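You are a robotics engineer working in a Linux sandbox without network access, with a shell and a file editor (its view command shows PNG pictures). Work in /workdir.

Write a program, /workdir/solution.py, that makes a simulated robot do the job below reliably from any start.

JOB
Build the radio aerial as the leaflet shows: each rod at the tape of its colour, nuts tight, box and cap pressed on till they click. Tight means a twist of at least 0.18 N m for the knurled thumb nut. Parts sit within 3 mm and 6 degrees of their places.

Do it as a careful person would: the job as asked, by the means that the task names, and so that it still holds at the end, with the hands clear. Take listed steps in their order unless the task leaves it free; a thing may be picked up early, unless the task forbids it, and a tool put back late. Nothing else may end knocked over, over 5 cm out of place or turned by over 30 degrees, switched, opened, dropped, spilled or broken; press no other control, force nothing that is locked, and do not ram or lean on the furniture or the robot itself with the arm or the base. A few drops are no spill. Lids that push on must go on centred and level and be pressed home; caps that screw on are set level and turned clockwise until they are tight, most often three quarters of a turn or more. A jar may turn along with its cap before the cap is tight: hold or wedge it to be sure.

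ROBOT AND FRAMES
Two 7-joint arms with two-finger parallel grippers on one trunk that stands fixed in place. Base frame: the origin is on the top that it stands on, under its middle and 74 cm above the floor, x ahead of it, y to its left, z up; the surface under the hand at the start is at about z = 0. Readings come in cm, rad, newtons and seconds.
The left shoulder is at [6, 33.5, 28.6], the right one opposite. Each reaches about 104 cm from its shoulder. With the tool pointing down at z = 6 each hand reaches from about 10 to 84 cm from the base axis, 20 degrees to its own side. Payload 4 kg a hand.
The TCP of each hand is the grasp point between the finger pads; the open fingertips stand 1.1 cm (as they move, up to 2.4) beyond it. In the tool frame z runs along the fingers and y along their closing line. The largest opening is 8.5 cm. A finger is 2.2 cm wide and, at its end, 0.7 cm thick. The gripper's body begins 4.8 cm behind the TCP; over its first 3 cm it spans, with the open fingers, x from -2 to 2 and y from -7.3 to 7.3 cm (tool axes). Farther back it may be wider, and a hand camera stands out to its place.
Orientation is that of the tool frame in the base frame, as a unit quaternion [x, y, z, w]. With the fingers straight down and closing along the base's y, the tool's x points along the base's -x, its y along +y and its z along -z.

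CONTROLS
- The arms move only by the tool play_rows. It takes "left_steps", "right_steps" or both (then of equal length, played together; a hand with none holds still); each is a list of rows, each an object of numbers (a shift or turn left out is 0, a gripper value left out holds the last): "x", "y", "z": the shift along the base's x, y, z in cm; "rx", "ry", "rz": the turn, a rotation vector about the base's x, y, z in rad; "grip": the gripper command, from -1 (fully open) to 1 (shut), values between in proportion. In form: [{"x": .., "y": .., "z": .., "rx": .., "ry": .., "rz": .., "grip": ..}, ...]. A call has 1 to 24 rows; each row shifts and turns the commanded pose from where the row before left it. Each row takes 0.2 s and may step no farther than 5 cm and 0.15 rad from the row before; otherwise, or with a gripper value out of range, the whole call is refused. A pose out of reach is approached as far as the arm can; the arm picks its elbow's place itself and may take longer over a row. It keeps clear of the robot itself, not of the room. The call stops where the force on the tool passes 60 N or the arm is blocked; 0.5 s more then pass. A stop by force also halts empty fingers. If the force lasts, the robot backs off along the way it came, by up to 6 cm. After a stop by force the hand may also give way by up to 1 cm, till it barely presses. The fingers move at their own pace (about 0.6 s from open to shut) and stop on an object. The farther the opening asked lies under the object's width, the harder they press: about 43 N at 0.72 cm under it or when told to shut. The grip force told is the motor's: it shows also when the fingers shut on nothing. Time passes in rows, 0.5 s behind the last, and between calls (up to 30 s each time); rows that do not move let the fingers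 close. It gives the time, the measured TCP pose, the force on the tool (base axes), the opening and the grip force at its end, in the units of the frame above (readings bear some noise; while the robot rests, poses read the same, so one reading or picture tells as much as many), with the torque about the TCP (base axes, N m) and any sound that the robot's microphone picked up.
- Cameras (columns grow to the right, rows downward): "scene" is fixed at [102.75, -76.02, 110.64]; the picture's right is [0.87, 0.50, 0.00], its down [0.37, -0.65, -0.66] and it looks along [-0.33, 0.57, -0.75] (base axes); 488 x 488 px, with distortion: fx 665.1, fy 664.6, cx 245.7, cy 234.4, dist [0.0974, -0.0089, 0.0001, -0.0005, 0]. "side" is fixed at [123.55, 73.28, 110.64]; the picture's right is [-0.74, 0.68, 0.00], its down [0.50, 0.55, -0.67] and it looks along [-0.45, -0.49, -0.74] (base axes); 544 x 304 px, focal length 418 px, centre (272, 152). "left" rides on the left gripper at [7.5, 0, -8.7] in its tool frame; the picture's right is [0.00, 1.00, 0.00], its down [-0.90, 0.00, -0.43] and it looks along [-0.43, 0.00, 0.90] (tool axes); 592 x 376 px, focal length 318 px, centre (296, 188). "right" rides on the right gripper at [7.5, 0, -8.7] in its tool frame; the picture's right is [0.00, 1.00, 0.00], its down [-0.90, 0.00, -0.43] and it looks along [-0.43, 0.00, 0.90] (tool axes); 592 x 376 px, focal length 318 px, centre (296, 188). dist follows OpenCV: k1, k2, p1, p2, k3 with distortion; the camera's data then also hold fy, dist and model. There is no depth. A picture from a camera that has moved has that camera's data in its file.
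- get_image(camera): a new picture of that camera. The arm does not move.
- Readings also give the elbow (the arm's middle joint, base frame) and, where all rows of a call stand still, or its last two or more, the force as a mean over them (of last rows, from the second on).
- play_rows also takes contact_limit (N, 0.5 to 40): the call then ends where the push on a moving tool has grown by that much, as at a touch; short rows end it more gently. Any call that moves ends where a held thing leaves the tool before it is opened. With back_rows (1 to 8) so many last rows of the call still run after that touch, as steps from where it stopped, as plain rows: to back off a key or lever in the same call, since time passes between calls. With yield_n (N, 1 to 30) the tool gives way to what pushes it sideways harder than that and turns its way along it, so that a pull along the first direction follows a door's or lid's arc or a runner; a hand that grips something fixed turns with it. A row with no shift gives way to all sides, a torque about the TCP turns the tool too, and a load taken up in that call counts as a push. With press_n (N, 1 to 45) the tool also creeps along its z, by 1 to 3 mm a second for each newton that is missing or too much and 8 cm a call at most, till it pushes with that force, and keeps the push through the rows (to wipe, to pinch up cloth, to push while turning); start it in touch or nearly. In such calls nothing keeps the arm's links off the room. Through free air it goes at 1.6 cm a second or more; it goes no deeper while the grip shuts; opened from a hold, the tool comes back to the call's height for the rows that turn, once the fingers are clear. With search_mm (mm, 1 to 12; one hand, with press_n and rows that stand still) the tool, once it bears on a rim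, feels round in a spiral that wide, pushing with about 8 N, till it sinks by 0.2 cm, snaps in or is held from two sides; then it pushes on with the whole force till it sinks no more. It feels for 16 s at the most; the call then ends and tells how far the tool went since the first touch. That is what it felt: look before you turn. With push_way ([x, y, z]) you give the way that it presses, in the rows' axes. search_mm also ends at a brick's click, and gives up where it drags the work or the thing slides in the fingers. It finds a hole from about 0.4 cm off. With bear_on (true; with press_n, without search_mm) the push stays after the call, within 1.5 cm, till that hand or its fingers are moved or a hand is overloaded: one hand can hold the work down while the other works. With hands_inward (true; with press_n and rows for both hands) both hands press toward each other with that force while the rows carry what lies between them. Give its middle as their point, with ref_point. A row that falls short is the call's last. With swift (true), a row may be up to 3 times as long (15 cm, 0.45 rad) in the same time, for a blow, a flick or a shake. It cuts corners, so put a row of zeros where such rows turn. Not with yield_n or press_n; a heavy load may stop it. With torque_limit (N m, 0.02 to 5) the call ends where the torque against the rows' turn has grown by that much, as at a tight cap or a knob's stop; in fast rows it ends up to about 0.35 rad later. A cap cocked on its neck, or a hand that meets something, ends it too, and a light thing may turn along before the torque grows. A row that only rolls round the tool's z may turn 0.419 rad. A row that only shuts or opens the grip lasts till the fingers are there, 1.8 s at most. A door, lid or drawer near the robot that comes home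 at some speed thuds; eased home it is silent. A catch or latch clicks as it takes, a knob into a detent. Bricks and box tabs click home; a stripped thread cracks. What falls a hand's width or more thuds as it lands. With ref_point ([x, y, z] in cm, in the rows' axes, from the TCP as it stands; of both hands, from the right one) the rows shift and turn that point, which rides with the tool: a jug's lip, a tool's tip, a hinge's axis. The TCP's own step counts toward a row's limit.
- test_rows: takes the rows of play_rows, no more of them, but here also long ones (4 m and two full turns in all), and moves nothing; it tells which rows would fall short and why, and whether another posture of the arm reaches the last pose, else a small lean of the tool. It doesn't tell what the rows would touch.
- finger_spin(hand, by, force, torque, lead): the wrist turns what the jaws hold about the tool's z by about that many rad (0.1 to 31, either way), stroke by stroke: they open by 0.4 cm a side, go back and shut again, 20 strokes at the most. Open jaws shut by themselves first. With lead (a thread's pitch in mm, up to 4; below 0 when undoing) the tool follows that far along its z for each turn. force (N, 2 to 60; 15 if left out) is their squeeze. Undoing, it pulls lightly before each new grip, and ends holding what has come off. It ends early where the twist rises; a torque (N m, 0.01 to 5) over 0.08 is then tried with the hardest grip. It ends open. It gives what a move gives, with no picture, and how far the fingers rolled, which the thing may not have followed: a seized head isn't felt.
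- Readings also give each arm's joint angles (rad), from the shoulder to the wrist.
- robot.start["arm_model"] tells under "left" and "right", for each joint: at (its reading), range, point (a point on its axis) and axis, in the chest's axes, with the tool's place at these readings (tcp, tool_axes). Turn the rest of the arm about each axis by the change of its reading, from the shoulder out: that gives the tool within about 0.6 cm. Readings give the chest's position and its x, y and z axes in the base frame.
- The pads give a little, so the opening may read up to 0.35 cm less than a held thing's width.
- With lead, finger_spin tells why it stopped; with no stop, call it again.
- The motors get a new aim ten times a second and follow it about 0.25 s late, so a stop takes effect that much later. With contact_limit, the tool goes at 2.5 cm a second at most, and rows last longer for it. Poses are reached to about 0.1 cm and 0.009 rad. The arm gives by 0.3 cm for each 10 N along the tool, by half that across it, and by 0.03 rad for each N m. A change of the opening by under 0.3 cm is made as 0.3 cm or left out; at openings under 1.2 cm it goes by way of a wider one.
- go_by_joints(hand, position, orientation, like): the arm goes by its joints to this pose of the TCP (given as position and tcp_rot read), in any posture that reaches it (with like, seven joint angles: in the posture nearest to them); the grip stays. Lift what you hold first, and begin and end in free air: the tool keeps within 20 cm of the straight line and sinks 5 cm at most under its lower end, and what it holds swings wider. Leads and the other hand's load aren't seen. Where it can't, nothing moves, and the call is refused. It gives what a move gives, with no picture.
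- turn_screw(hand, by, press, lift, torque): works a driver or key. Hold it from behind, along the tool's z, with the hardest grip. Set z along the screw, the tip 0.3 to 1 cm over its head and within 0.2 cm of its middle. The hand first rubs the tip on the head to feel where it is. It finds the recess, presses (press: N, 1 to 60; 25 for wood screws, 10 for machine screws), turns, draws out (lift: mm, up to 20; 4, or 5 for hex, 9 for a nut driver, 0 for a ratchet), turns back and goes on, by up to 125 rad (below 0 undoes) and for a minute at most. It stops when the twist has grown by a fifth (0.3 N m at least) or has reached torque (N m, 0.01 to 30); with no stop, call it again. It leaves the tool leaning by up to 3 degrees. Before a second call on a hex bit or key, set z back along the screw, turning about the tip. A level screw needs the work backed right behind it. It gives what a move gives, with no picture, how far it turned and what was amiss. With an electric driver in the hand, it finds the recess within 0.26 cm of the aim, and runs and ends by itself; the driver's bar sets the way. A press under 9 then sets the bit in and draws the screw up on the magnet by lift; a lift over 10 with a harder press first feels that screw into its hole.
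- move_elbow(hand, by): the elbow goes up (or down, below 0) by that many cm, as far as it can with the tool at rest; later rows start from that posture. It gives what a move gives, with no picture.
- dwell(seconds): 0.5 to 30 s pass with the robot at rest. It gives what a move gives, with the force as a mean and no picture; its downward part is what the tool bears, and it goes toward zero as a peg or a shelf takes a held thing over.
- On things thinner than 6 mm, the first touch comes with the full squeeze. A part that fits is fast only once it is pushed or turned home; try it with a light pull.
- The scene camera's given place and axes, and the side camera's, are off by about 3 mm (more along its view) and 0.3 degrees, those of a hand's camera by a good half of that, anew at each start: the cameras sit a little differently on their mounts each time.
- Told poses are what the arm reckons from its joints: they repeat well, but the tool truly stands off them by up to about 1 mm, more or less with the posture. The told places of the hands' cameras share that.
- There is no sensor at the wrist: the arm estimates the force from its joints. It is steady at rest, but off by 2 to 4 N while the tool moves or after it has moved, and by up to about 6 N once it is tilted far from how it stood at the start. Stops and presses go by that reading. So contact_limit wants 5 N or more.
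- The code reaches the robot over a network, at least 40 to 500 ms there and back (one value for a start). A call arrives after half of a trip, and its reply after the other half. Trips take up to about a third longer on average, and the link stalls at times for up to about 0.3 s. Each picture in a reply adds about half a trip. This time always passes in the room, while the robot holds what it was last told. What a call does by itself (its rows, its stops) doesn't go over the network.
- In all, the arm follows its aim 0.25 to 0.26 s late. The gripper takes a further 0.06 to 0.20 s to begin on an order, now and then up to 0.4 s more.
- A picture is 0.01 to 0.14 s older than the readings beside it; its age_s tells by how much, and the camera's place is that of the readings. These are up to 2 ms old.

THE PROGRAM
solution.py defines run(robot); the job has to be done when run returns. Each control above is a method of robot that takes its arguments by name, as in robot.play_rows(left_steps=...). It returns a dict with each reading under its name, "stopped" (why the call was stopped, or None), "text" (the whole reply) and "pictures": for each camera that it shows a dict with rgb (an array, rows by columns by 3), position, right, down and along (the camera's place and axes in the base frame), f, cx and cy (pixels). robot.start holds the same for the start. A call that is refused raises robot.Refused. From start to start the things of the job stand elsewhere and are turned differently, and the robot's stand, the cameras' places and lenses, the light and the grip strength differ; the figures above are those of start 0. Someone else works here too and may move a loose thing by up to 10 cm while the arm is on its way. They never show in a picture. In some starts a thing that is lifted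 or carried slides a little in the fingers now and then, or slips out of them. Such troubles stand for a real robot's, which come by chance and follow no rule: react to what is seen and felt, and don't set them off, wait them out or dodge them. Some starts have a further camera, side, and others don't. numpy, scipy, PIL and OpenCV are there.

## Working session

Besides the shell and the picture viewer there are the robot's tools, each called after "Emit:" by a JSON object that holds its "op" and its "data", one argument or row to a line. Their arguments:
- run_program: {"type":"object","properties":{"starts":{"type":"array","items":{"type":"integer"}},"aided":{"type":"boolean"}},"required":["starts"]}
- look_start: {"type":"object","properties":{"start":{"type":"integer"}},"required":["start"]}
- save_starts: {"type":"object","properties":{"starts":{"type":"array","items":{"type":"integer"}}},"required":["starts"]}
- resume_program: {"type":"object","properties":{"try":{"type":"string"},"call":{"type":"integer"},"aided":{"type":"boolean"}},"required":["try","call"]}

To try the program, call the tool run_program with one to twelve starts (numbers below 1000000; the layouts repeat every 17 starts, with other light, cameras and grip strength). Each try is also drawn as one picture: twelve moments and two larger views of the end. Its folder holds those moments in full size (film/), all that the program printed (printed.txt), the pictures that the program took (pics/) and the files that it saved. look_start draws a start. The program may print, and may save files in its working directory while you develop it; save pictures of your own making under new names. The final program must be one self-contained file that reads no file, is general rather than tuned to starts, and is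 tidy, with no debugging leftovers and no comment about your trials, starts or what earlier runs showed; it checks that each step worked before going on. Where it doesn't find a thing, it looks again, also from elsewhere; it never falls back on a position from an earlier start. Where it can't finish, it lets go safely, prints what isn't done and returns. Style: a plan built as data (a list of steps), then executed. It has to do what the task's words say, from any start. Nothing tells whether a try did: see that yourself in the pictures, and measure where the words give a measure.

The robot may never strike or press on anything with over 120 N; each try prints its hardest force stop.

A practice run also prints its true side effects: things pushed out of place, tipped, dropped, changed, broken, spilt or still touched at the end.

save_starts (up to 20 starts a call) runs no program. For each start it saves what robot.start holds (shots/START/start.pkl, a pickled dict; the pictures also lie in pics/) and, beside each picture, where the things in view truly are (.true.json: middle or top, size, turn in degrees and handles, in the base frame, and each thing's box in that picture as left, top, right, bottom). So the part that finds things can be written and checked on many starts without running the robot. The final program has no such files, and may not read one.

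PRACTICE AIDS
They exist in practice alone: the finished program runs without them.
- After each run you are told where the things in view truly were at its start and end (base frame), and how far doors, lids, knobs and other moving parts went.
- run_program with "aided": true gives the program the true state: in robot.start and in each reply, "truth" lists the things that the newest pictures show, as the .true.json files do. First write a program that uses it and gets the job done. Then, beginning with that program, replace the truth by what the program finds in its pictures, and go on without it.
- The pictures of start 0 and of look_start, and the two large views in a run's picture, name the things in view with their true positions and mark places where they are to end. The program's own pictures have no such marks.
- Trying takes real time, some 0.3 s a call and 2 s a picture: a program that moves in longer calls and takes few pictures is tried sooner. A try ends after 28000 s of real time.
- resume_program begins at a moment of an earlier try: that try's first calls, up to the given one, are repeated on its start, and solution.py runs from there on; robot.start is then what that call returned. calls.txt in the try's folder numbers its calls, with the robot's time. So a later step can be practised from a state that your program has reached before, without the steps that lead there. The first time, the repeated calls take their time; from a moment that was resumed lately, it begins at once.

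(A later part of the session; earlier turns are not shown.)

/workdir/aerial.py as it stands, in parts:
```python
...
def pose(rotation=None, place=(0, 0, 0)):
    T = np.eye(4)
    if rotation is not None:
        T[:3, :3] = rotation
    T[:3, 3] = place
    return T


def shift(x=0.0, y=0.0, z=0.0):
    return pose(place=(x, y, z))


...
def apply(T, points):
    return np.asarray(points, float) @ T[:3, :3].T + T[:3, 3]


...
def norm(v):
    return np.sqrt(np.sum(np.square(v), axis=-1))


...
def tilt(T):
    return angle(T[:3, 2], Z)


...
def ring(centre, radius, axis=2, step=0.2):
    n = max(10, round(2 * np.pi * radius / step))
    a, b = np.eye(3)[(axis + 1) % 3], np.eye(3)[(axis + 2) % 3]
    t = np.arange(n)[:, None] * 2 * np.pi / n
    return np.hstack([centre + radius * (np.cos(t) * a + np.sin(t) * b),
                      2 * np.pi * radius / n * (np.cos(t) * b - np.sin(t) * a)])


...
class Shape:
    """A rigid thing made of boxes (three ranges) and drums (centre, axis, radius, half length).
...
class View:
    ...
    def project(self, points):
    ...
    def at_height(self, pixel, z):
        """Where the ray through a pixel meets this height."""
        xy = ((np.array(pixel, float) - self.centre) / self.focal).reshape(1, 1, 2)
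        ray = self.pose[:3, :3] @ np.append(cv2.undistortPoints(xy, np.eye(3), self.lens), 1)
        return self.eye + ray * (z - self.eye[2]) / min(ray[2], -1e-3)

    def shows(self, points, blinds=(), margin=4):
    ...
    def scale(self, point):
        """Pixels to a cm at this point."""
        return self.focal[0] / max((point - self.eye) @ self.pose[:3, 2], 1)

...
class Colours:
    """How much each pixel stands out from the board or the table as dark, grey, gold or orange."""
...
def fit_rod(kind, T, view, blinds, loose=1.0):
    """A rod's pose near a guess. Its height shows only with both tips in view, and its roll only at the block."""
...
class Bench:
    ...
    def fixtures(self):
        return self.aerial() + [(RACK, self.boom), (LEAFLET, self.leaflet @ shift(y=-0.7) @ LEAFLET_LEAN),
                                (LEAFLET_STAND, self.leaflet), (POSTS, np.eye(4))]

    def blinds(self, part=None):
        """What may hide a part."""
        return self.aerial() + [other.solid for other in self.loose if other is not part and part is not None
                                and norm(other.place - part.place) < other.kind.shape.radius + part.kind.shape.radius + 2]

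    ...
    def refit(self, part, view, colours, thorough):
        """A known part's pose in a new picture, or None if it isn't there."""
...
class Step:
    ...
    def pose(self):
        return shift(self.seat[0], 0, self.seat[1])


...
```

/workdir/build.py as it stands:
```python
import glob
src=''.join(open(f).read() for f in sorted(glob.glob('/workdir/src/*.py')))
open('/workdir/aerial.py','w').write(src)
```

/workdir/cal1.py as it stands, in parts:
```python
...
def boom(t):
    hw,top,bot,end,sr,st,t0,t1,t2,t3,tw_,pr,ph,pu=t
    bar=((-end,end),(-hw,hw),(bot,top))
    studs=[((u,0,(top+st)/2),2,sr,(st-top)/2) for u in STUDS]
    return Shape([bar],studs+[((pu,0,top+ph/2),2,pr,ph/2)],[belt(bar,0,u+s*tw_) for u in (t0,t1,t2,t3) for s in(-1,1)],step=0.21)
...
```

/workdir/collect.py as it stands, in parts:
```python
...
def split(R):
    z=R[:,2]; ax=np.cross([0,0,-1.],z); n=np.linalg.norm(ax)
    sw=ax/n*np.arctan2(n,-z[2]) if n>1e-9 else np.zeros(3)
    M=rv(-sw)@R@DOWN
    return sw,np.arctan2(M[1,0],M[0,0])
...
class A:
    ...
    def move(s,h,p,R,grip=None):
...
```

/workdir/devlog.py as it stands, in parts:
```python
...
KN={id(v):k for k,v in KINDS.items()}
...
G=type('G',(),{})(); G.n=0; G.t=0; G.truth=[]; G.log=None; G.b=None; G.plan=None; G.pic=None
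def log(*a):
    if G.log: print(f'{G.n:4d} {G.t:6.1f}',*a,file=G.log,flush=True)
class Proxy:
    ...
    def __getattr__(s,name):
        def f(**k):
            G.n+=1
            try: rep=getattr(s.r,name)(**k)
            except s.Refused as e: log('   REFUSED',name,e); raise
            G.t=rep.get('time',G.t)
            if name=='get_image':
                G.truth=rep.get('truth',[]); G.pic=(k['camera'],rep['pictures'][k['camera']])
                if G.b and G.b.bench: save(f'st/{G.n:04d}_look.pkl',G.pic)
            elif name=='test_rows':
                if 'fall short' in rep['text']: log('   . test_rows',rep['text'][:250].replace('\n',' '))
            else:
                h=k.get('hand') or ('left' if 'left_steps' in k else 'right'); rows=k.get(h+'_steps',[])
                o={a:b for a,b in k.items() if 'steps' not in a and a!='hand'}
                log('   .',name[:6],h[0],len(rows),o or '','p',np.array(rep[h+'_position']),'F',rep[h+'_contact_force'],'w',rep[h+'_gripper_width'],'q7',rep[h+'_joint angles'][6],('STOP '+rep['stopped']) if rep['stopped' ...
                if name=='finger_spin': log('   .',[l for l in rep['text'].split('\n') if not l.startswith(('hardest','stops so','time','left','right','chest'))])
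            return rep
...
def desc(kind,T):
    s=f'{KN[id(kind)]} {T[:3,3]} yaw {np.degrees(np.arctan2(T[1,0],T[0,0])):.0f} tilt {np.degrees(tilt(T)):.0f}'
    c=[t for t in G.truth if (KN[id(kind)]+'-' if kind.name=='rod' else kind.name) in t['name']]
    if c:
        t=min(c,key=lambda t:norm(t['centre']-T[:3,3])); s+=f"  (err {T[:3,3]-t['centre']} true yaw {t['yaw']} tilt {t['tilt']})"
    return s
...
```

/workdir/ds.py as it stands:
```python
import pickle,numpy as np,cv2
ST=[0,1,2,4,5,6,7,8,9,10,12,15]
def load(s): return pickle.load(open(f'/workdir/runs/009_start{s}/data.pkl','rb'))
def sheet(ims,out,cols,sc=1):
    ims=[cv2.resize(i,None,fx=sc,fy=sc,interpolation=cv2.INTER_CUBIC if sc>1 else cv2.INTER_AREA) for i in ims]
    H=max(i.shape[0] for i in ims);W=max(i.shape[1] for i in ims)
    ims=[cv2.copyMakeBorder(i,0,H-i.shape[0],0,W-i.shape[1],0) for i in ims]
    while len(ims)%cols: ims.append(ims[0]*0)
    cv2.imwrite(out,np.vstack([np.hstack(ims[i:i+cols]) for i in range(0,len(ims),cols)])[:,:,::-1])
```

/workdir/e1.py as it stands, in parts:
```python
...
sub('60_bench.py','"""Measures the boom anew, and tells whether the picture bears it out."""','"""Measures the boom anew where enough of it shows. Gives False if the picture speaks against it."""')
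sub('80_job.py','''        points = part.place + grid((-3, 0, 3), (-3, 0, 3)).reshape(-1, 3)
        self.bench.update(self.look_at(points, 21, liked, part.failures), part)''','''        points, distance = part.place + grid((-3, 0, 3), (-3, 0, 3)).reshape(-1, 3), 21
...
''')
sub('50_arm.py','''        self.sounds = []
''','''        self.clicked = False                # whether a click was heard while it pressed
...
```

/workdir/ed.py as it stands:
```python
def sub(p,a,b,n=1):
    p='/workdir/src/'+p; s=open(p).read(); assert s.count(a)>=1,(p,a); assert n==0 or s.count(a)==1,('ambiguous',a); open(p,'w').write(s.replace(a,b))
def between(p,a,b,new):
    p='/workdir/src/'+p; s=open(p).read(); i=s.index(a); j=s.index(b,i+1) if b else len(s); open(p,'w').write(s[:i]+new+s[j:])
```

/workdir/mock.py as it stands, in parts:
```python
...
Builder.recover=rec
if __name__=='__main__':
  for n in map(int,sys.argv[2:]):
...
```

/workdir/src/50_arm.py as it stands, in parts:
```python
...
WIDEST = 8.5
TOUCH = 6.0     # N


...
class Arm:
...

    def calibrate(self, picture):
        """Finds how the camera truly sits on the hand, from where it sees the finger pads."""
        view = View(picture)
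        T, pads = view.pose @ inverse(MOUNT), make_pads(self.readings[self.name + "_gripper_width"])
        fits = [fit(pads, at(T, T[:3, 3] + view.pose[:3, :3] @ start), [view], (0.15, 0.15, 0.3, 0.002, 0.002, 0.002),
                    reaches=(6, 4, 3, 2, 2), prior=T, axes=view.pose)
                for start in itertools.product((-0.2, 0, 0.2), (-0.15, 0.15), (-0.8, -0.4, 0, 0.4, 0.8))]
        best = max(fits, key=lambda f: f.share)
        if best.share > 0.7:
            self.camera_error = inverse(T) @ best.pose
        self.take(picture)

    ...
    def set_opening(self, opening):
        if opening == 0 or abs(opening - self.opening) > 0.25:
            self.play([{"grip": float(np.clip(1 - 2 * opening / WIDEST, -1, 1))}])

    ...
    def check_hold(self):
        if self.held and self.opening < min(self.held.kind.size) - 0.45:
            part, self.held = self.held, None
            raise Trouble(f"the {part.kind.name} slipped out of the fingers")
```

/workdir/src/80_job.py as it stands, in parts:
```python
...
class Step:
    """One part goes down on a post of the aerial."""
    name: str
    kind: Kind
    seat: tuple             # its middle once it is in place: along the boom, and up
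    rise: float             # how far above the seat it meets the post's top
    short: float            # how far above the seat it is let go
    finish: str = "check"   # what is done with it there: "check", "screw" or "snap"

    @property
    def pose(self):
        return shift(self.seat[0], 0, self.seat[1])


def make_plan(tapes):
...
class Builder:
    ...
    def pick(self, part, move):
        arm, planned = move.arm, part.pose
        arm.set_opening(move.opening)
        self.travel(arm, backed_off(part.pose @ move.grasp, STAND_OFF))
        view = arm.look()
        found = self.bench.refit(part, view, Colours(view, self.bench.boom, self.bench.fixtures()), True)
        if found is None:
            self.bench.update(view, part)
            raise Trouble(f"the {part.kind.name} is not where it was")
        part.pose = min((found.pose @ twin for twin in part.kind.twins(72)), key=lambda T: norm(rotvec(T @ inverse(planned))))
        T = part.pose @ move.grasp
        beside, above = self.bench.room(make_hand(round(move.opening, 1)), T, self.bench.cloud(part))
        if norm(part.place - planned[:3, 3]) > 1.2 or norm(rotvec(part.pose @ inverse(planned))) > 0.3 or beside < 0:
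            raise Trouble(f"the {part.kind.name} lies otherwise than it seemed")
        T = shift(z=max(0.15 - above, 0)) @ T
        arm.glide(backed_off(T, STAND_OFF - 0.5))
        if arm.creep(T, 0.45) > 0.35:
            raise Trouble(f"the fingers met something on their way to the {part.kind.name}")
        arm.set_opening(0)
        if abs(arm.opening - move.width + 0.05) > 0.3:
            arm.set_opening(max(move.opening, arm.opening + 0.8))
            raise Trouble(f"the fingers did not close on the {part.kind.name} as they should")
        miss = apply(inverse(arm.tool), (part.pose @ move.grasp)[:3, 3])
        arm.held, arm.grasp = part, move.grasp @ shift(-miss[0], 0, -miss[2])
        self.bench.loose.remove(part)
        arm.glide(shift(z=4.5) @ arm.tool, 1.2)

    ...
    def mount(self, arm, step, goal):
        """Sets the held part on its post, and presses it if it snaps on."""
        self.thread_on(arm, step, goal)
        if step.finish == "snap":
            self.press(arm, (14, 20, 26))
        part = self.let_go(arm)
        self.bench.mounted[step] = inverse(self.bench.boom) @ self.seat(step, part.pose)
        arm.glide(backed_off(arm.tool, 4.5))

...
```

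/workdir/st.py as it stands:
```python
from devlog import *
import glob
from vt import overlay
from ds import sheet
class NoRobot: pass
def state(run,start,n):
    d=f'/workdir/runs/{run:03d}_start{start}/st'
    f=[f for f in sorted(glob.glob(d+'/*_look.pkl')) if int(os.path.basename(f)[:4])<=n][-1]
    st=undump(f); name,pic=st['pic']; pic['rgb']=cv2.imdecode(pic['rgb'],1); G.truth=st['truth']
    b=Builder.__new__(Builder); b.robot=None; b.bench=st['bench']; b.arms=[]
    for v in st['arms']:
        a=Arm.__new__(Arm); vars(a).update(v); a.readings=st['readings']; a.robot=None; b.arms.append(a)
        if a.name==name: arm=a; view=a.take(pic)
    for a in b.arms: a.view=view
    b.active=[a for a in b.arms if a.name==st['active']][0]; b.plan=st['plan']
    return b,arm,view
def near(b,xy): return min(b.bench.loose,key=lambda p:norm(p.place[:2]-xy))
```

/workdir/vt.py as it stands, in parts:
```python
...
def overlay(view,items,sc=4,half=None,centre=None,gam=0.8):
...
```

```bash
cd /workdir && ./L 14 26 150 180 | cut -c1-150; ./L 14 26 234 264 | cut -c1-150; cat > v1.py <<'EOF'
from st import *
ims=[]
def show(run,s,n,xy,half=(90,90),sc=3):
    b,arm,view=state(run,s,n); p=near(b,xy)
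    if p.kind.name=='rod':
        f=fit_rod(p.kind,p.pose,view,b.bench.blinds(p)); print(n,desc(p.kind,f.pose),round(f.share,2),round(f.length/view.scale(p.place),1))
        ims.append(overlay(view,[(p.kind.shape,f.pose,[])],sc=sc,half=half,centre=view.project(p.place)))
        ims.append(overlay(view,[(p.kind.shape,shift(z=-100)@f.pose if 0 else f.pose,[])][:1],sc=1.4,half=(192,192),centre=view.project(p.place)))
for n in (154,158,176,237): show(14,26,n,(58,53))
sheet(ims,'/tmp/a.png',4,0.8)
EOF
python3 v1.py
```

```text
 150  286.9   track True boom [58.01 18.    0.  ] yaw 90.00 true [58.0, 18.0, 5.3] 90.0 0
 150  286.9   seated local [17.   -0.02  4.78] saddle [58.03 35.    4.78] yaw -90 tilt 0  (err [ 0.03 -0.   -0.02] true yaw -90.0 tilt 0)
 150  286.9 ==== STEP red rod cpu 63
 154  290.6   refit red [58.01 52.94  2.51] yaw 90 tilt 17  (err [ 0.01 -0.06 -0.09] true yaw 90.0 tilt 15) share 0.80
 154  290.6   refit blue [58.02 48.12  2.64] yaw -90 tilt 11  (err [ 0.02 -0.08  0.04] true yaw 90.0 tilt 15) share 0.72
 154  290.6   refit saddle [58.25 58.14  2.67] yaw 81 tilt 119  (err [ 0.25 23.14 -2.13] true yaw -90.0 tilt 0) share 0.61
 154  290.6   ~ moved red [58.01 52.94  2.51] yaw 90 tilt 17  (err [ 0.01 -0.06 -0.09] true yaw 90.0 tilt 15)
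 154  290.6   ~ moved saddle [58.25 58.14  2.67] yaw 81 tilt 119  (err [ 0.25 23.14 -2.13] true yaw -90.0 tilt 0)
 154  290.6   + new green [58.01 57.77  2.5 ] yaw 90 tilt 29  (err [ 0.01 -0.03 -0.1 ] true yaw 90.0 tilt 15)
 155  290.6 pick left final red [58.01 52.94  2.51] yaw 90 tilt 17  (err [ 0.01 -0.06 -0.09] true yaw 90.0 tilt 15) lean 17/0 open 3.0 width 1.4
 158  299.0   refit rod None 
 158  299.0   refit rod None 
 158  299.0   - gone red [58.01 52.94  2.51] yaw 90 tilt 17  (err [ 0.01 -0.06 -0.09] true yaw 90.0 tilt 15)
 158  299.0   + new saddle [58.32 52.65  2.75] yaw 118 tilt 71  (err [ 0.32 17.65 -2.05] true yaw -90.0 tilt 0)
 158  299.0 TROUBLE the rod is not where it was @ pick < g < advance
 158  299.0  > recover
 159  325.9  > view_of
 163  329.6   + new red [58.33 52.86  3.14] yaw 88 tilt 37  (err [ 0.33 -0.14  0.54] true yaw 90.0 tilt 15)
 166  339.4   refit red [58.2  52.73  3.24] yaw 90 tilt 7  (err [ 0.2  -0.27  0.64] true yaw 90.0 tilt 15) share 0.57
 166  339.4   ~ moved red [58.2  52.73  3.24] yaw 90 tilt 7  (err [ 0.2  -0.27  0.64] true yaw 90.0 tilt 15)
 166  339.4 TROUBLE no hand can take the rod @ advance < do < g
 166  339.4  > recover
 169  343.9   refit red [58.09 52.7   3.15] yaw 90 tilt 18  (err [ 0.09 -0.3   0.55] true yaw 90.0 tilt 15) share 0.66
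 172  348.8   refit saddle [58.11 52.57  2.7 ] yaw 107 tilt 67  (err [ 0.11 17.57 -2.1 ] true yaw -90.0 tilt 0) share 0.62
 172  348.8 TROUBLE no hand can take the saddle @ advance < do < g
 172  348.8  > recover
 176  364.1   refit rod None 
 176  364.1   - gone saddle [58.18 58.28  2.59] yaw 88 tilt 120  (err [ 0.18 23.28 -2.21] true yaw -90.0 tilt 0)
 176  364.1   - gone red [58.09 52.7   3.15] yaw 90 tilt 18  (err [ 0.09 -0.3   0.55] true yaw 90.0 tilt 15)
 176  364.1   ~ moved green [57.98 57.84  2.53] yaw 94 tilt 85  (err [-0.02  0.04 -0.07] true yaw 90.0 tilt 15)
 176  364.1   + new red [57.98 53.02  2.49] yaw -90 tilt 6  (err [-0.02  0.02 -0.11] true yaw 90.0 tilt 15)
 176  364.1 TROUBLE the rod is not where it was @ inspect < advance < do
 176  364.1  > recover
 179  374.3   refit red [57.97 53.    2.49] yaw -90 tilt 6  (err [-0.03  0.   -0.11] true yaw 90.0 tilt 15) share 0.72
 179  374.3 TROUBLE no hand can take the rod @ advance < do < g
 179  374.3  > recover
 234  510.3 pick left final red [58.04 52.97  2.52] yaw -90 tilt 13  (err [ 0.04 -0.03 -0.08] true yaw 90.0 tilt 15) lean 13/0 open 3.0 width 1.4
 237  516.1   refit rod None 
 237  516.1   refit rod None 
 237  516.1   - gone red [58.04 52.97  2.52] yaw -90 tilt 13  (err [ 0.04 -0.03 -0.08] true yaw 90.0 tilt 15)
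 237  516.1   + new saddle [58.1  53.23  2.84] yaw 153 tilt 100  (err [ 0.1  18.23 -1.96] true yaw -90.0 tilt 0)
 237  516.1 TROUBLE the rod is not where it was @ pick < g < advance
 237  516.1  > recover
 238  526.3  > view_of
 242  530.0   - gone saddle [58.1  53.23  2.84] yaw 153 tilt 100  (err [ 0.1  18.23 -1.96] true yaw -90.0 tilt 0)
 242  530.0   + new red [58.36 52.87  3.33] yaw 89 tilt 17  (err [ 0.36 -0.13  0.73] true yaw 90.0 tilt 15)
 245  536.6   refit red [58.21 52.73  3.25] yaw 90 tilt 7  (err [ 0.21 -0.27  0.65] true yaw 90.0 tilt 15) share 0.58
 245  536.6   ~ moved red [58.21 52.73  3.25] yaw 90 tilt 7  (err [ 0.21 -0.27  0.65] true yaw 90.0 tilt 15)
 246  536.6 pick left final red [58.21 52.73  3.25] yaw 90 tilt 7  (err [ 0.21 -0.27  0.65] true yaw 90.0 tilt 15) lean 7/0 open 3.0 width 1.4
 249  541.8   refit red [58.36 52.91  3.26] yaw 90 tilt 10  (err [ 0.36 -0.09  0.66] true yaw 90.0 tilt 15) share 0.61
 253  549.2 TROUBLE the fingers did not close on the rod as they should @ pick < g < advance
 253  549.2  > recover
 258  556.1   refit red [58.08 52.82  3.16] yaw 90 tilt 16  (err [ 0.08 -0.28  0.56] true yaw 90.0 tilt 15) share 0.62
 259  556.1 pick left final red [58.08 52.82  3.16] yaw 90 tilt 16  (err [ 0.08 -0.28  0.56] true yaw 90.0 tilt 15) lean 16/0 open 3.0 width 1.4
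 262  561.7   refit rod None 
 262  561.7   refit rod None 
 262  561.7   - gone red [58.08 52.82  3.16] yaw 90 tilt 16  (err [ 0.08 -0.28  0.56] true yaw 90.0 tilt 15)
 262  561.7   + new saddle [58.14 53.33  2.8 ] yaw 140 tilt 103  (err [ 0.14 18.33 -2.  ] true yaw -90.0 tilt 0)
 262  561.7 TROUBLE the rod is not where it was @ pick < g < advance
 262  561.7  > withdraw
 262  561.7  > recover
 264  573.7 END cpu 215
154 red [58.014 52.942  2.51 ] yaw 90 tilt 17  (err [ 0.014 -0.058 -0.09 ] true yaw 90.0 tilt 15) 0.8 35.6
158 red [58.078 52.931  2.51 ] yaw 90 tilt 14  (err [ 0.078 -0.069 -0.09 ] true yaw 90.0 tilt 15) 0.55 20.0
176 red [57.95  52.775  3.34 ] yaw 85 tilt 48  (err [-0.05  -0.225  0.74 ] true yaw 90.0 tilt 15) 0.47 30.2
237 red [58.063 53.019  2.521] yaw -90 tilt 26  (err [ 0.063  0.019 -0.079] true yaw 90.0 tilt 15) 0.54 20.0
```

View /tmp/a.png

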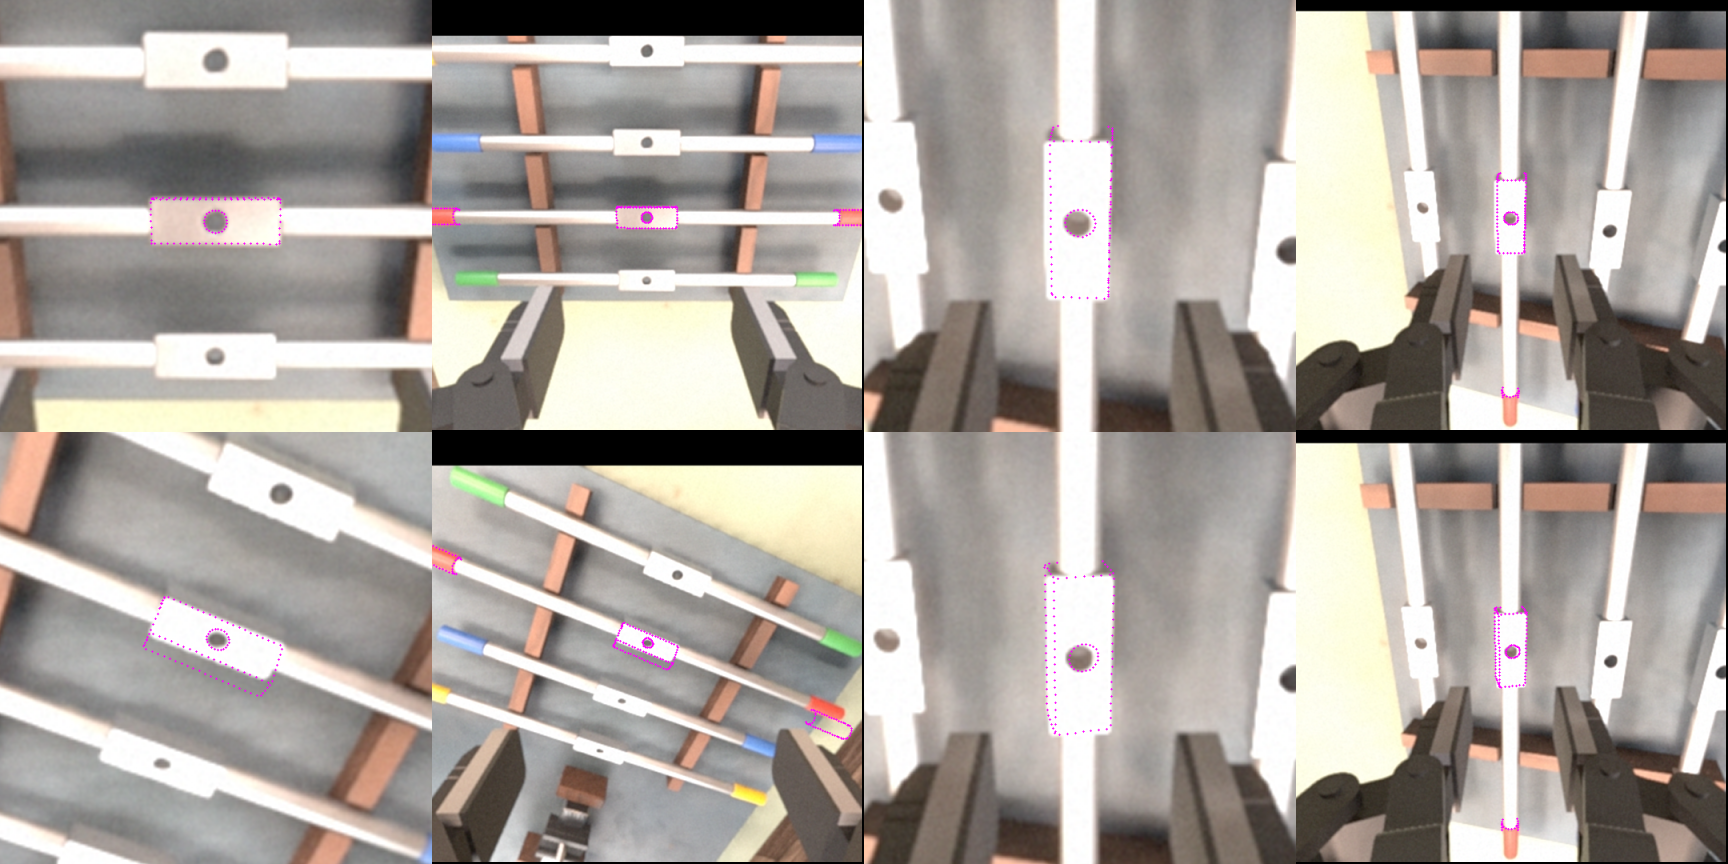

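```bash
cd /workdir && cat > dsx.py <<'EOF'
"""Index of saved looks."""
from st import *
import re
def runs(*nums): return [(int(d[5:8]),int(d.split('start')[1])) for n in nums for d in sorted(glob.glob(f'runs/{n:03d}_start*'))]
def looks(run,s): return [int(os.path.basename(f)[:4]) for f in sorted(glob.glob(f'runs/{run:03d}_start{s}/st/*_look.pkl'))]
def loglines(run,s):
    d={}
    for l in open(f'runs/{run:03d}_start{s}/log.txt'):
        m=re.match(r' *(\d+) +[\d.]+ (.*)',l)
        if m: d.setdefault(int(m[1]),[]).append(m[2].strip())
    return d
def purposes(run,s):
    L=loglines(run,s); out={}; inpick=False
    for n in sorted(L):
        for l in L[n]:
            if l.startswith('pick '): inpick=l
            elif l.startswith('refit') and n not in out: out[n]=('pick' if inpick else 'inspect',inpick or l); inpick=False
            elif l.startswith('grasp moved'): out[n]=('grasp',l)
            elif l.startswith('seated'): out[n]=('seated',l)
            elif l.startswith('TROUBLE'): inpick=False
    return {n:out.get(n,('survey','')) for n in looks(run,s)}
def truth_of(kind):
    return [t for t in G.truth if (KN[id(kind)]+'-' if kind.name=='rod' else kind.name) in t['name']]
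EOF
cat > v3.py <<'EOF'
from dsx import *
def mk(length,tube,r=0.45):
    block = ((-0.68, 0.68), (-1.97, 1.97), (-0.54, 0.54))
    tips = [((0, end * (length / 2 - 1.56), 0), 1, 0.53, 1.47) for end in (-1, 1)]
    holes = [ring((0, 0, z), 0.345, step=0.1) for z in block[2]]
    h=(length/2-3.03-1.97)/2
    tubes=[((0,e*(1.97+h),0),1,r,h) for e in(-1,1)]
    return Shape([block], tips+tubes, holes) if tube else Shape([block], tips, holes, shiny=tubes)
res={}
for run,s in runs(13,14):
    for n,(p,l) in purposes(run,s).items():
        m=re.search(r'(red|yellow|green|blue) \[',l)
        if p in('pick','inspect') and m:
            b,arm,view=state(run,s,n); k=RODS[m[1]]; t=truth_of(k); parts=[q for q in b.bench.loose if q.kind is k]
            if not t or not parts: continue
            t=t[0]
            for tube in(0,1):
                kk=copy.copy(k); kk.shape=mk(k.size[1],tube)
                f=fit_rod(kk,parts[0].pose,view,b.bench.blinds(parts[0]))
                e=(f.pose[:3,3]-t['centre'])@b.bench.boom[:3,:3]
                res.setdefault((p,tube),[]).append([*e,np.degrees(tilt(f.pose))-t['tilt'],f.share,s,n])
for k,v in res.items():
    v=np.array(v); print(k,len(v),'med',np.median(v[:,:5],0),'p90',np.percentile(np.abs(v[:,:4]),90,axis=0),'max',np.abs(v[:,:4]).max(0),'share',np.percentile(v[:,4],[0,5,20]))
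EOF
time python3 v3.py
```

```text
('inspect', 0) 108 med [-0.026 -0.013 -0.046 -1.133  0.799] p90 [ 0.15   0.119  0.244 88.866] max [ 0.298  0.231  0.651 97.277] share [0.572 0.671 0.722]
('inspect', 1) 108 med [-0.028 -0.016 -0.097 -1.901  0.632] p90 [ 0.141  0.101  0.165 74.422] max [ 0.223  0.279  0.457 97.547] share [0.495 0.544 0.594]
('pick', 0) 65 med [-0.055 -0.005 -0.006 -1.041  0.822] p90 [0.137 0.208 0.42  9.239] max [ 0.184  0.362  0.658 11.675] share [0.535 0.627 0.775]
('pick', 1) 65 med [-0.087 -0.007 -0.006 -3.239  0.609] p90 [ 0.159  0.206  0.421 12.097] max [ 0.243  0.368  0.658 36.688] share [0.464 0.539 0.569]
real	0m57.978s
user	0m57.437s
sys	0m0.203s
```

```bash
cd /workdir && cat > v3.py <<'EOF'
from dsx import *
ims=[];k0=0
for run,s in runs(14):
    for n,(p,l) in purposes(run,s).items():
        if p=='inspect' and re.search(r'(red|yellow|green|blue) \[',l):
            b,arm,view=state(run,s,n)
            for part in b.bench.loose:
                k=part.kind
                if k.name!='rod' or not truth_of(k) or not view.shows(tips(k,part.pose)).all(): continue
                t=truth_of(k)[0]; k0+=1
                f=fit_rod(k,part.pose,view,b.bench.blinds(part))
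                if abs(np.degrees(tilt(f.pose))-t['tilt'])>15 and t['tilt']==15:
                    print(s,n,desc(k,f.pose),round(f.share,2),'prior tilt %.0f'%np.degrees(tilt(part.pose)),'d %.0f'%norm(view.eye-part.place))
                    if len(ims)<10 and (not ims or ls!=s): ims.append(overlay(view,[(k.shape,f.pose,[])],sc=4,half=(45,35),centre=view.project(part.place))); ls=s
print(k0); sheet(ims,'/tmp/a.png',4)
EOF
time python3 v3.py | cut -c1-130 | tail -22
```

```text
23 117 yellow [48.104 33.374  2.66 ] yaw 92 tilt 88  (err [ 0.104 -0.026  0.06 ] true yaw 90.0 tilt 15) 0.91 prior tilt 11 d 22
25 117 yellow [57.994 43.552  2.638] yaw 85 tilt 89  (err [-0.006  0.152  0.038] true yaw 90.0 tilt 15) 0.84 prior tilt 13 d 23
26 154 yellow [58.041 43.371  2.583] yaw 92 tilt 89  (err [ 0.041 -0.029 -0.017] true yaw 90.0 tilt 15) 0.56 prior tilt 0 d 22
26 201 red [57.978 52.946  2.463] yaw -90 tilt 53  (err [-0.022 -0.054 -0.137] true yaw 90.0 tilt 15) 0.79 prior tilt 5 d 24
26 215 red [58.065 52.964  2.479] yaw -90 tilt 53  (err [ 0.065 -0.036 -0.121] true yaw 90.0 tilt 15) 0.73 prior tilt 6 d 24
26 221 red [57.984 52.979  2.467] yaw -90 tilt 53  (err [-0.016 -0.021 -0.133] true yaw 90.0 tilt 15) 0.79 prior tilt 53 d 24
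26 227 red [57.933 53.015  2.572] yaw -83 tilt 81  (err [-0.067  0.015 -0.028] true yaw 90.0 tilt 15) 0.72 prior tilt 22 d 24
30 112 yellow [57.984 33.476  2.632] yaw 81 tilt 88  (err [-0.016  0.076  0.032] true yaw 90.0 tilt 15) 0.93 prior tilt 12 d 22
31 113 yellow [57.98  43.406  2.648] yaw 99 tilt 88  (err [-0.02   0.006  0.048] true yaw 90.0 tilt 15) 0.78 prior tilt 90 d 22
33 163 yellow [57.972 33.338  2.655] yaw 102 tilt 88  (err [-0.028 -0.062  0.055] true yaw 90.0 tilt 15) 0.81 prior tilt 13 d 22
168
real	0m20.812s
user	0m20.938s
sys	0m0.064s
```

View /tmp/a.png

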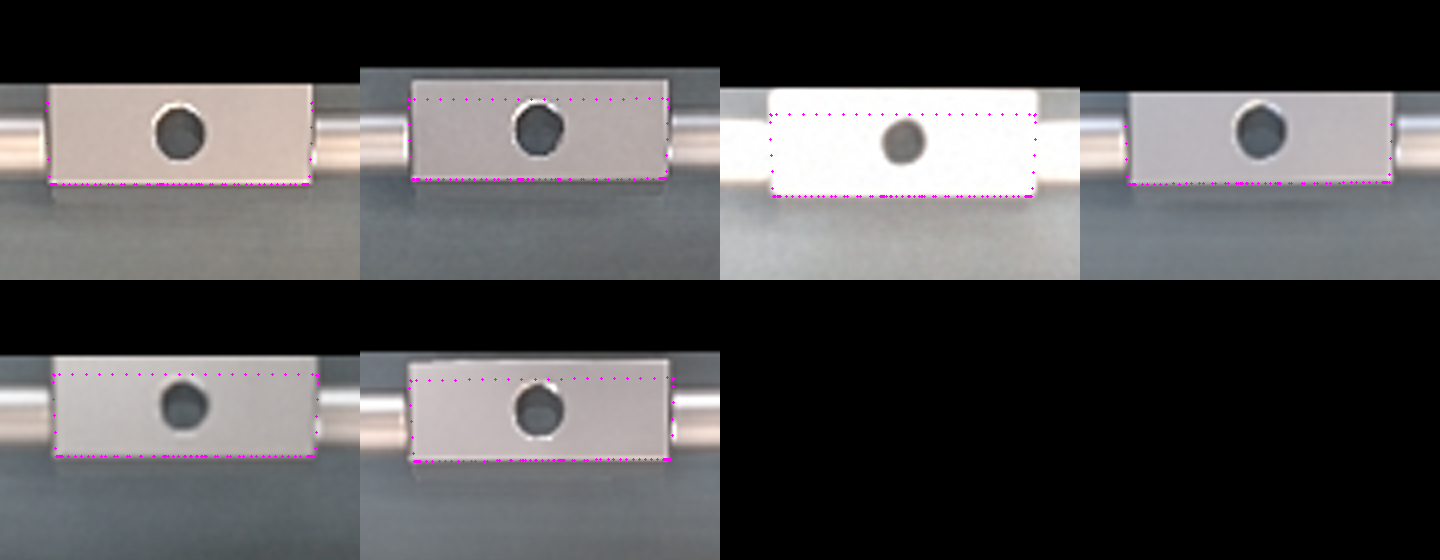

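```bash
cd /workdir && cat > v1.py <<'EOF'
from dsx import *
ims=[]
def target(b,arm,view,p):
    aim=view.at_height(view.centre+(0,-50),2) if p=='inspect' else apply(view.tool,7*Z)
    return min(b.bench.loose,key=lambda q:norm(q.place-aim))
if __name__=='__main__':
  for s,n in ((19,70),(19,230),(19,383),(21,29),(21,56),(21,123),(23,67),(23,205),(24,45),(24,109),(26,25),(26,78),(29,48),(29,129),(29,357),(30,312),(33,30),(33,460)):
    P=purposes(14,s); n=max(k for k in P if k<=n); b,arm,view=state(14,s,n); part=target(b,arm,view,P[n][0])
    f=b.bench.refit(part,view,Colours(view,b.bench.boom,b.bench.fixtures()),True)
    print(s,n,P[n][0],desc(part.kind,(f or part).pose).replace('true yaw','').replace('  ',' '),round(f.share,2) if f else None)
    h=3.6*view.scale(part.place)
    ims.append(overlay(view,[(part.kind.shape,part.pose,[])]+([(part.kind.shape,f.pose,[])] if f else []),sc=140/h,half=h,centre=view.project(part.place)))
  sheet(ims,'/tmp/a.png',6)
EOF
python3 v1.py | cut -c1-140
```

```text
19 70 pick saddle [67.756 2.955 2.187] yaw 68 tilt 10 (err [-5.844 -0.345 0.587] 99.0 tilt 17) None
19 230 inspect nut [ 61.635 -15.633  1.582] yaw -1 tilt 180 (err [ 0.135 -0.133 -0.018] 90.0 tilt 0) 0.66
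19 383 pick box [ 53.259 -20.516  2.671] yaw -80 tilt 90 (err [-0.041 -0.016 -0.029] -80.0 tilt 90) None
21 29 pick saddle [ 58.526 -34.692  1.621] yaw 165 tilt 17 (err [-0.074 0.008 0.021] -15.0 tilt 17) 0.67
21 56 inspect saddle [ 56.62 -34.161  2.906] yaw -104 tilt 87 (err [-18.48  -7.361  1.306] -178.0 tilt 28) None
21 123 inspect saddle [ 70.246 -16.666  1.974] yaw -6 tilt 0 (err [-0.154 -0.066 -0.026] -6.0 tilt 0) 0.55
23 67 inspect saddle [41.141 8.963 1.98 ] yaw -14 tilt 0 (err [ 0.041 -0.037 -0.02 ] 167.0 tilt 0) 0.8
23 205 inspect nut [ 51.503 -25.648  1.778] yaw 7 tilt 167 (err [ 0.003 -0.148 0.178] 90.0 tilt 0) 0.75
24 45 inspect saddle [ 48.887 -15.1   2.302] yaw -42 tilt 96 (err [ 7.087 4.  -2.498] 46.0 tilt 0) None
24 109 pick saddle [ 54.992 -22.058  1.967] yaw 126 tilt 0 (err [-4.908 -2.758 -0.033] -57.0 tilt 0) None
26 25 inspect saddle [59.993 8.928 2.237] yaw 0 tilt 11 (err [10.593 -1.172 0.237] -152.0 tilt 0) None
26 78 pick saddle [ 54.705 -20.571  3.054] yaw -138 tilt 90 (err [ -3.295 -21.671 -1.746] 90.0 tilt 0) 0.64
29 48 pick saddle [61.383 -4.716 1.967] yaw 120 tilt 0 (err [ 0.083 -0.116 -0.033] 120.0 tilt 0) 0.7
29 129 inspect saddle [55.216 3.64  2.934] yaw -180 tilt 75 (err [ 2.216 -2.36 -1.866] -90.0 tilt 0) 0.52
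29 357 pick nut [ 51.566 -13.424  1.659] yaw -2 tilt 6 (err [ 0.066 -0.024 0.059] -123.0 tilt 0) None
30 312 inspect nut [ 56.118 -22.053  1.583] yaw 0 tilt 180 (err [ 0.018 -0.053 -0.017] 70.0 tilt 0) 0.69
33 30 pick saddle [ 72.547 -32.676  1.965] yaw 99 tilt 0 (err [ 0.047 0.224 -0.035] 99.0 tilt 0) 0.68
33 460 inspect box [ 53.167 -31.303  3.389] yaw 90 tilt 0 (err [ 5.567 -6.503 -0.011] 87.0 tilt 0) None
```

View /tmp/a.png

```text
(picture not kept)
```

```bash
cd /workdir && cat > e2.py <<'EOF'
from ed import *
sub('50_arm.py','''TOUCH = 6.0     # N
''','''SQUEEZE = 0.32  # how far under a part's width the fingers are told to go
TOUCH = 6.0     # N
''')
sub('50_arm.py','''    def calibrate(self''','''    @property
    def grips(self):
        return self.readings[self.name + "_gripper_force"] > 5

    def calibrate(self''')
sub('50_arm.py','''        if self.held and self.opening < min(self.held.kind.size) - 0.45:''','''        if self.held and (not self.grips or self.opening < 0.5):''')
sub('80_job.py','''        arm.set_opening(0)
        if abs(arm.opening - move.width + 0.05) > 0.3:''','''        arm.set_opening(move.width - SQUEEZE)
        if not arm.grips or arm.opening > move.width + 0.25:''')
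sub('80_job.py','''        if step.finish == "snap":
''','''        if step.finish == "snap":
            arm.set_opening(0)
''')
EOF
python3 e2.py && python3 build.py && sed -i "s/'w',rep\[h+'_gripper_width'\],/'w',rep[h+'_gripper_width'],'g',rep[h+'_gripper_force'],/" devlog.py && cat > mk <<'EOF'
#!/bin/bash
# mk 'args of devlog.run' [extra module]
cat > /workdir/solution.py <<EOT
import os,sys
os.environ["OMP_NUM_THREADS"]=os.environ["OPENBLAS_NUM_THREADS"]="1"
sys.path.insert(0,"/workdir")
import devlog
${2:+import $2}
def run(robot): devlog.run(robot${1:+,$1})
EOT
EOF
chmod +x mk && ./mk "resume='/workdir/runs/014_start28/st/0087_step.pkl',upto=4" && cat solution.py
```

```text
import os,sys
os.environ["OMP_NUM_THREADS"]=os.environ["OPENBLAS_NUM_THREADS"]="1"
sys.path.insert(0,"/workdir")
import devlog

def run(robot): devlog.run(robot,resume='/workdir/runs/014_start28/st/0087_step.pkl',upto=4)
```

Emit:
{"op": "resume_program", "data": {
  "try": "014_start28",
  "call": 87,
  "aided": true
}}

```text
start 28: the program ran to its end; ended at 319 s after 91 calls; force stops 0; side effects: ae saddle2 on the floor; picture: runs/015_start28/film.png
truly, at the start (base frame, cm): rod saddle middle [64.4, -13.1, 2.0], turned 30.0 degrees; red-tipped rod middle [58.0, 43.0, 2.6], turned 90.0 degrees; rod saddle middle [53.2, -8.6, 2.0], turned 33.0 degrees; yellow-tipped rod middle [58.0, 33.4, 2.6], turned 90.0 degrees; rod saddle middle [73.3, -9.7, 2.0], turned -158.0 degrees; green-tipped rod middle [58.0, 47.8, 2.6], turned 90.0 degrees; rod saddle middle [35.4, -19.5, 1.1], turned -113.0 degrees; blue-tipped rod middle [58.0, 38.2, 2.6], turned 90.0 degrees; knurled thumb nut middle [73.4, -26.9, 1.6], turned 10.0 degrees; knurled thumb nut middle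 [62.7, -20.2, 1.6], turned 108.0 degrees; knurled thumb nut middle [56.0, -22.1, 1.6], turned 156.0 degrees; knurled thumb nut middle [51.3, -14.1, 1.6], turned -135.0 degrees; feed box middle [53.0, -31.5, 3.4], turned 90.0 degrees; weather cap middle [58.1, -32.5, 1.9], turned 169.0 degrees; aerial leaflet middle [30.4, 13.0, 13.3], turned 90.0 degrees; aerial boom middle [58.0, 8.0, 5.3], turned 90.0 degrees
truly, at the end (base frame, cm): rod saddle middle [58.0, 13.1, 4.8], turned 89.0 degrees; red-tipped rod middle [58.0, 43.0, 2.6], turned 90.0 degrees; rod saddle middle [58.0, -9.1, 4.8], turned 90.0 degrees; yellow-tipped rod middle [58.0, 33.4, 2.6], turned 90.0 degrees; rod saddle middle [63.0, 34.2, -72.9], turned -81.0 degrees; green-tipped rod middle [58.0, 47.8, 2.6], turned 90.0 degrees; rod saddle middle [58.0, 1.0, 4.8], turned -90.0 degrees; blue-tipped rod middle [58.0, 38.2, 2.6], turned 90.0 degrees; knurled thumb nut middle [73.4, -26.9, 1.6], turned 10.0 degrees; knurled thumb nut middle [62.7, -20.2, 1.6], turned 108.0 degrees; knurled thumb nut middle [56.0, -22.1, 1.6], turned 156.0 degrees; knurled thumb nut middle [51.3, -14.1, 1.6], turned -135.0 degrees; feed box middle [53.0, -31.5, 3.4], turned 90.0 degrees; weather cap middle [58.1, -32.5, 1.9], turned 169.0 degrees; aerial boom middle [58.0, 8.0, 5.3], turned 90.0 degrees; aerial board middle [58.0, 8.0, 2.1], turned 90.0 degrees
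Traceback (most recent call last):
  File "/workdir/devlog.py", line 111, in run
    for step in G.plan[st['step']:upto]: b.do(step)
                                         ~~~~^^^^^^
  File "/workdir/devlog.py", line 61, in g
    r=f(*a,**k)
  File "/workdir/aerial.py", line 1750, in do
    part = self.find(step.kind, last_seen)
  File "/workdir/aerial.py", line 1477, in find
    raise LookupError(f"no loose {kind.name} is to be seen")
LookupError: no loose saddle is to be seen
```

```bash
cd /workdir && W=175 ./F 15 28 95 103; cat > v1.py <<'EOF'
from dsx import *
im=[cv2.imread(f'runs/015_start28/film/{f}')[:,:,::-1] for f in sorted(os.listdir('runs/015_start28/film'))[:1]]
b,arm,view=state(15,28,103); im.append(view.rgb.astype(np.uint8))
sheet(im,'/tmp/a.png',2)
EOF
python3 v1.py
```

```text
 95 183.7 refit saddle [73.07 -9.83 1.98] yaw 22 tilt 0 ( [-0.23 -0.13 -0.02] -158.0 tilt 0) share 0.74
 96 185.8 . r 2 p [ 71.66 -10.51 8.58] F [-0.2, 0.1, 0.1] w 5.2 g 0.0 
 97 188.8 . r 11 cl p [72.84 -9.87 3.8 ] F [-1.0, -0.3, -1.2] w 5.2 g 0.1 
 98 190.3 . r 1 p [72.83 -9.88 3.8 ] F [-0.6, -0.4, -1.0] w 3.6 g 18.1 
 99 192.1 . r 5 p [72.8 -9.93 8.37] F [-0.3, -0.6, -1.0] w 3.6 g 18.2 
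 99 192.1 > put_down
 100 194.6 . r 13 p [67.97 5.81 12.01] F [1.1, -1.8, -1.8] w 3.26 g 0.1 STOP stopped in row 9 (right hand): the held thing left the tool; the commanded pose is now the measure
 100 194.6 TROUBLE the saddle slipped out of the fingers @ check_hold < follow < travel
 100 194.6 > recover
 101 195.9 . r 2 p [67.95 5.77 13.07] F [-0.2, -0.8, -0.2] w 3.26 g 0.0 HEARD thud
 101 195.9 > view_of
 103 198.4 . r 6 p [54.56 5.81 30.44] F [-0.2, 0.5, -0.5] w 3.26 g 0.1 
```

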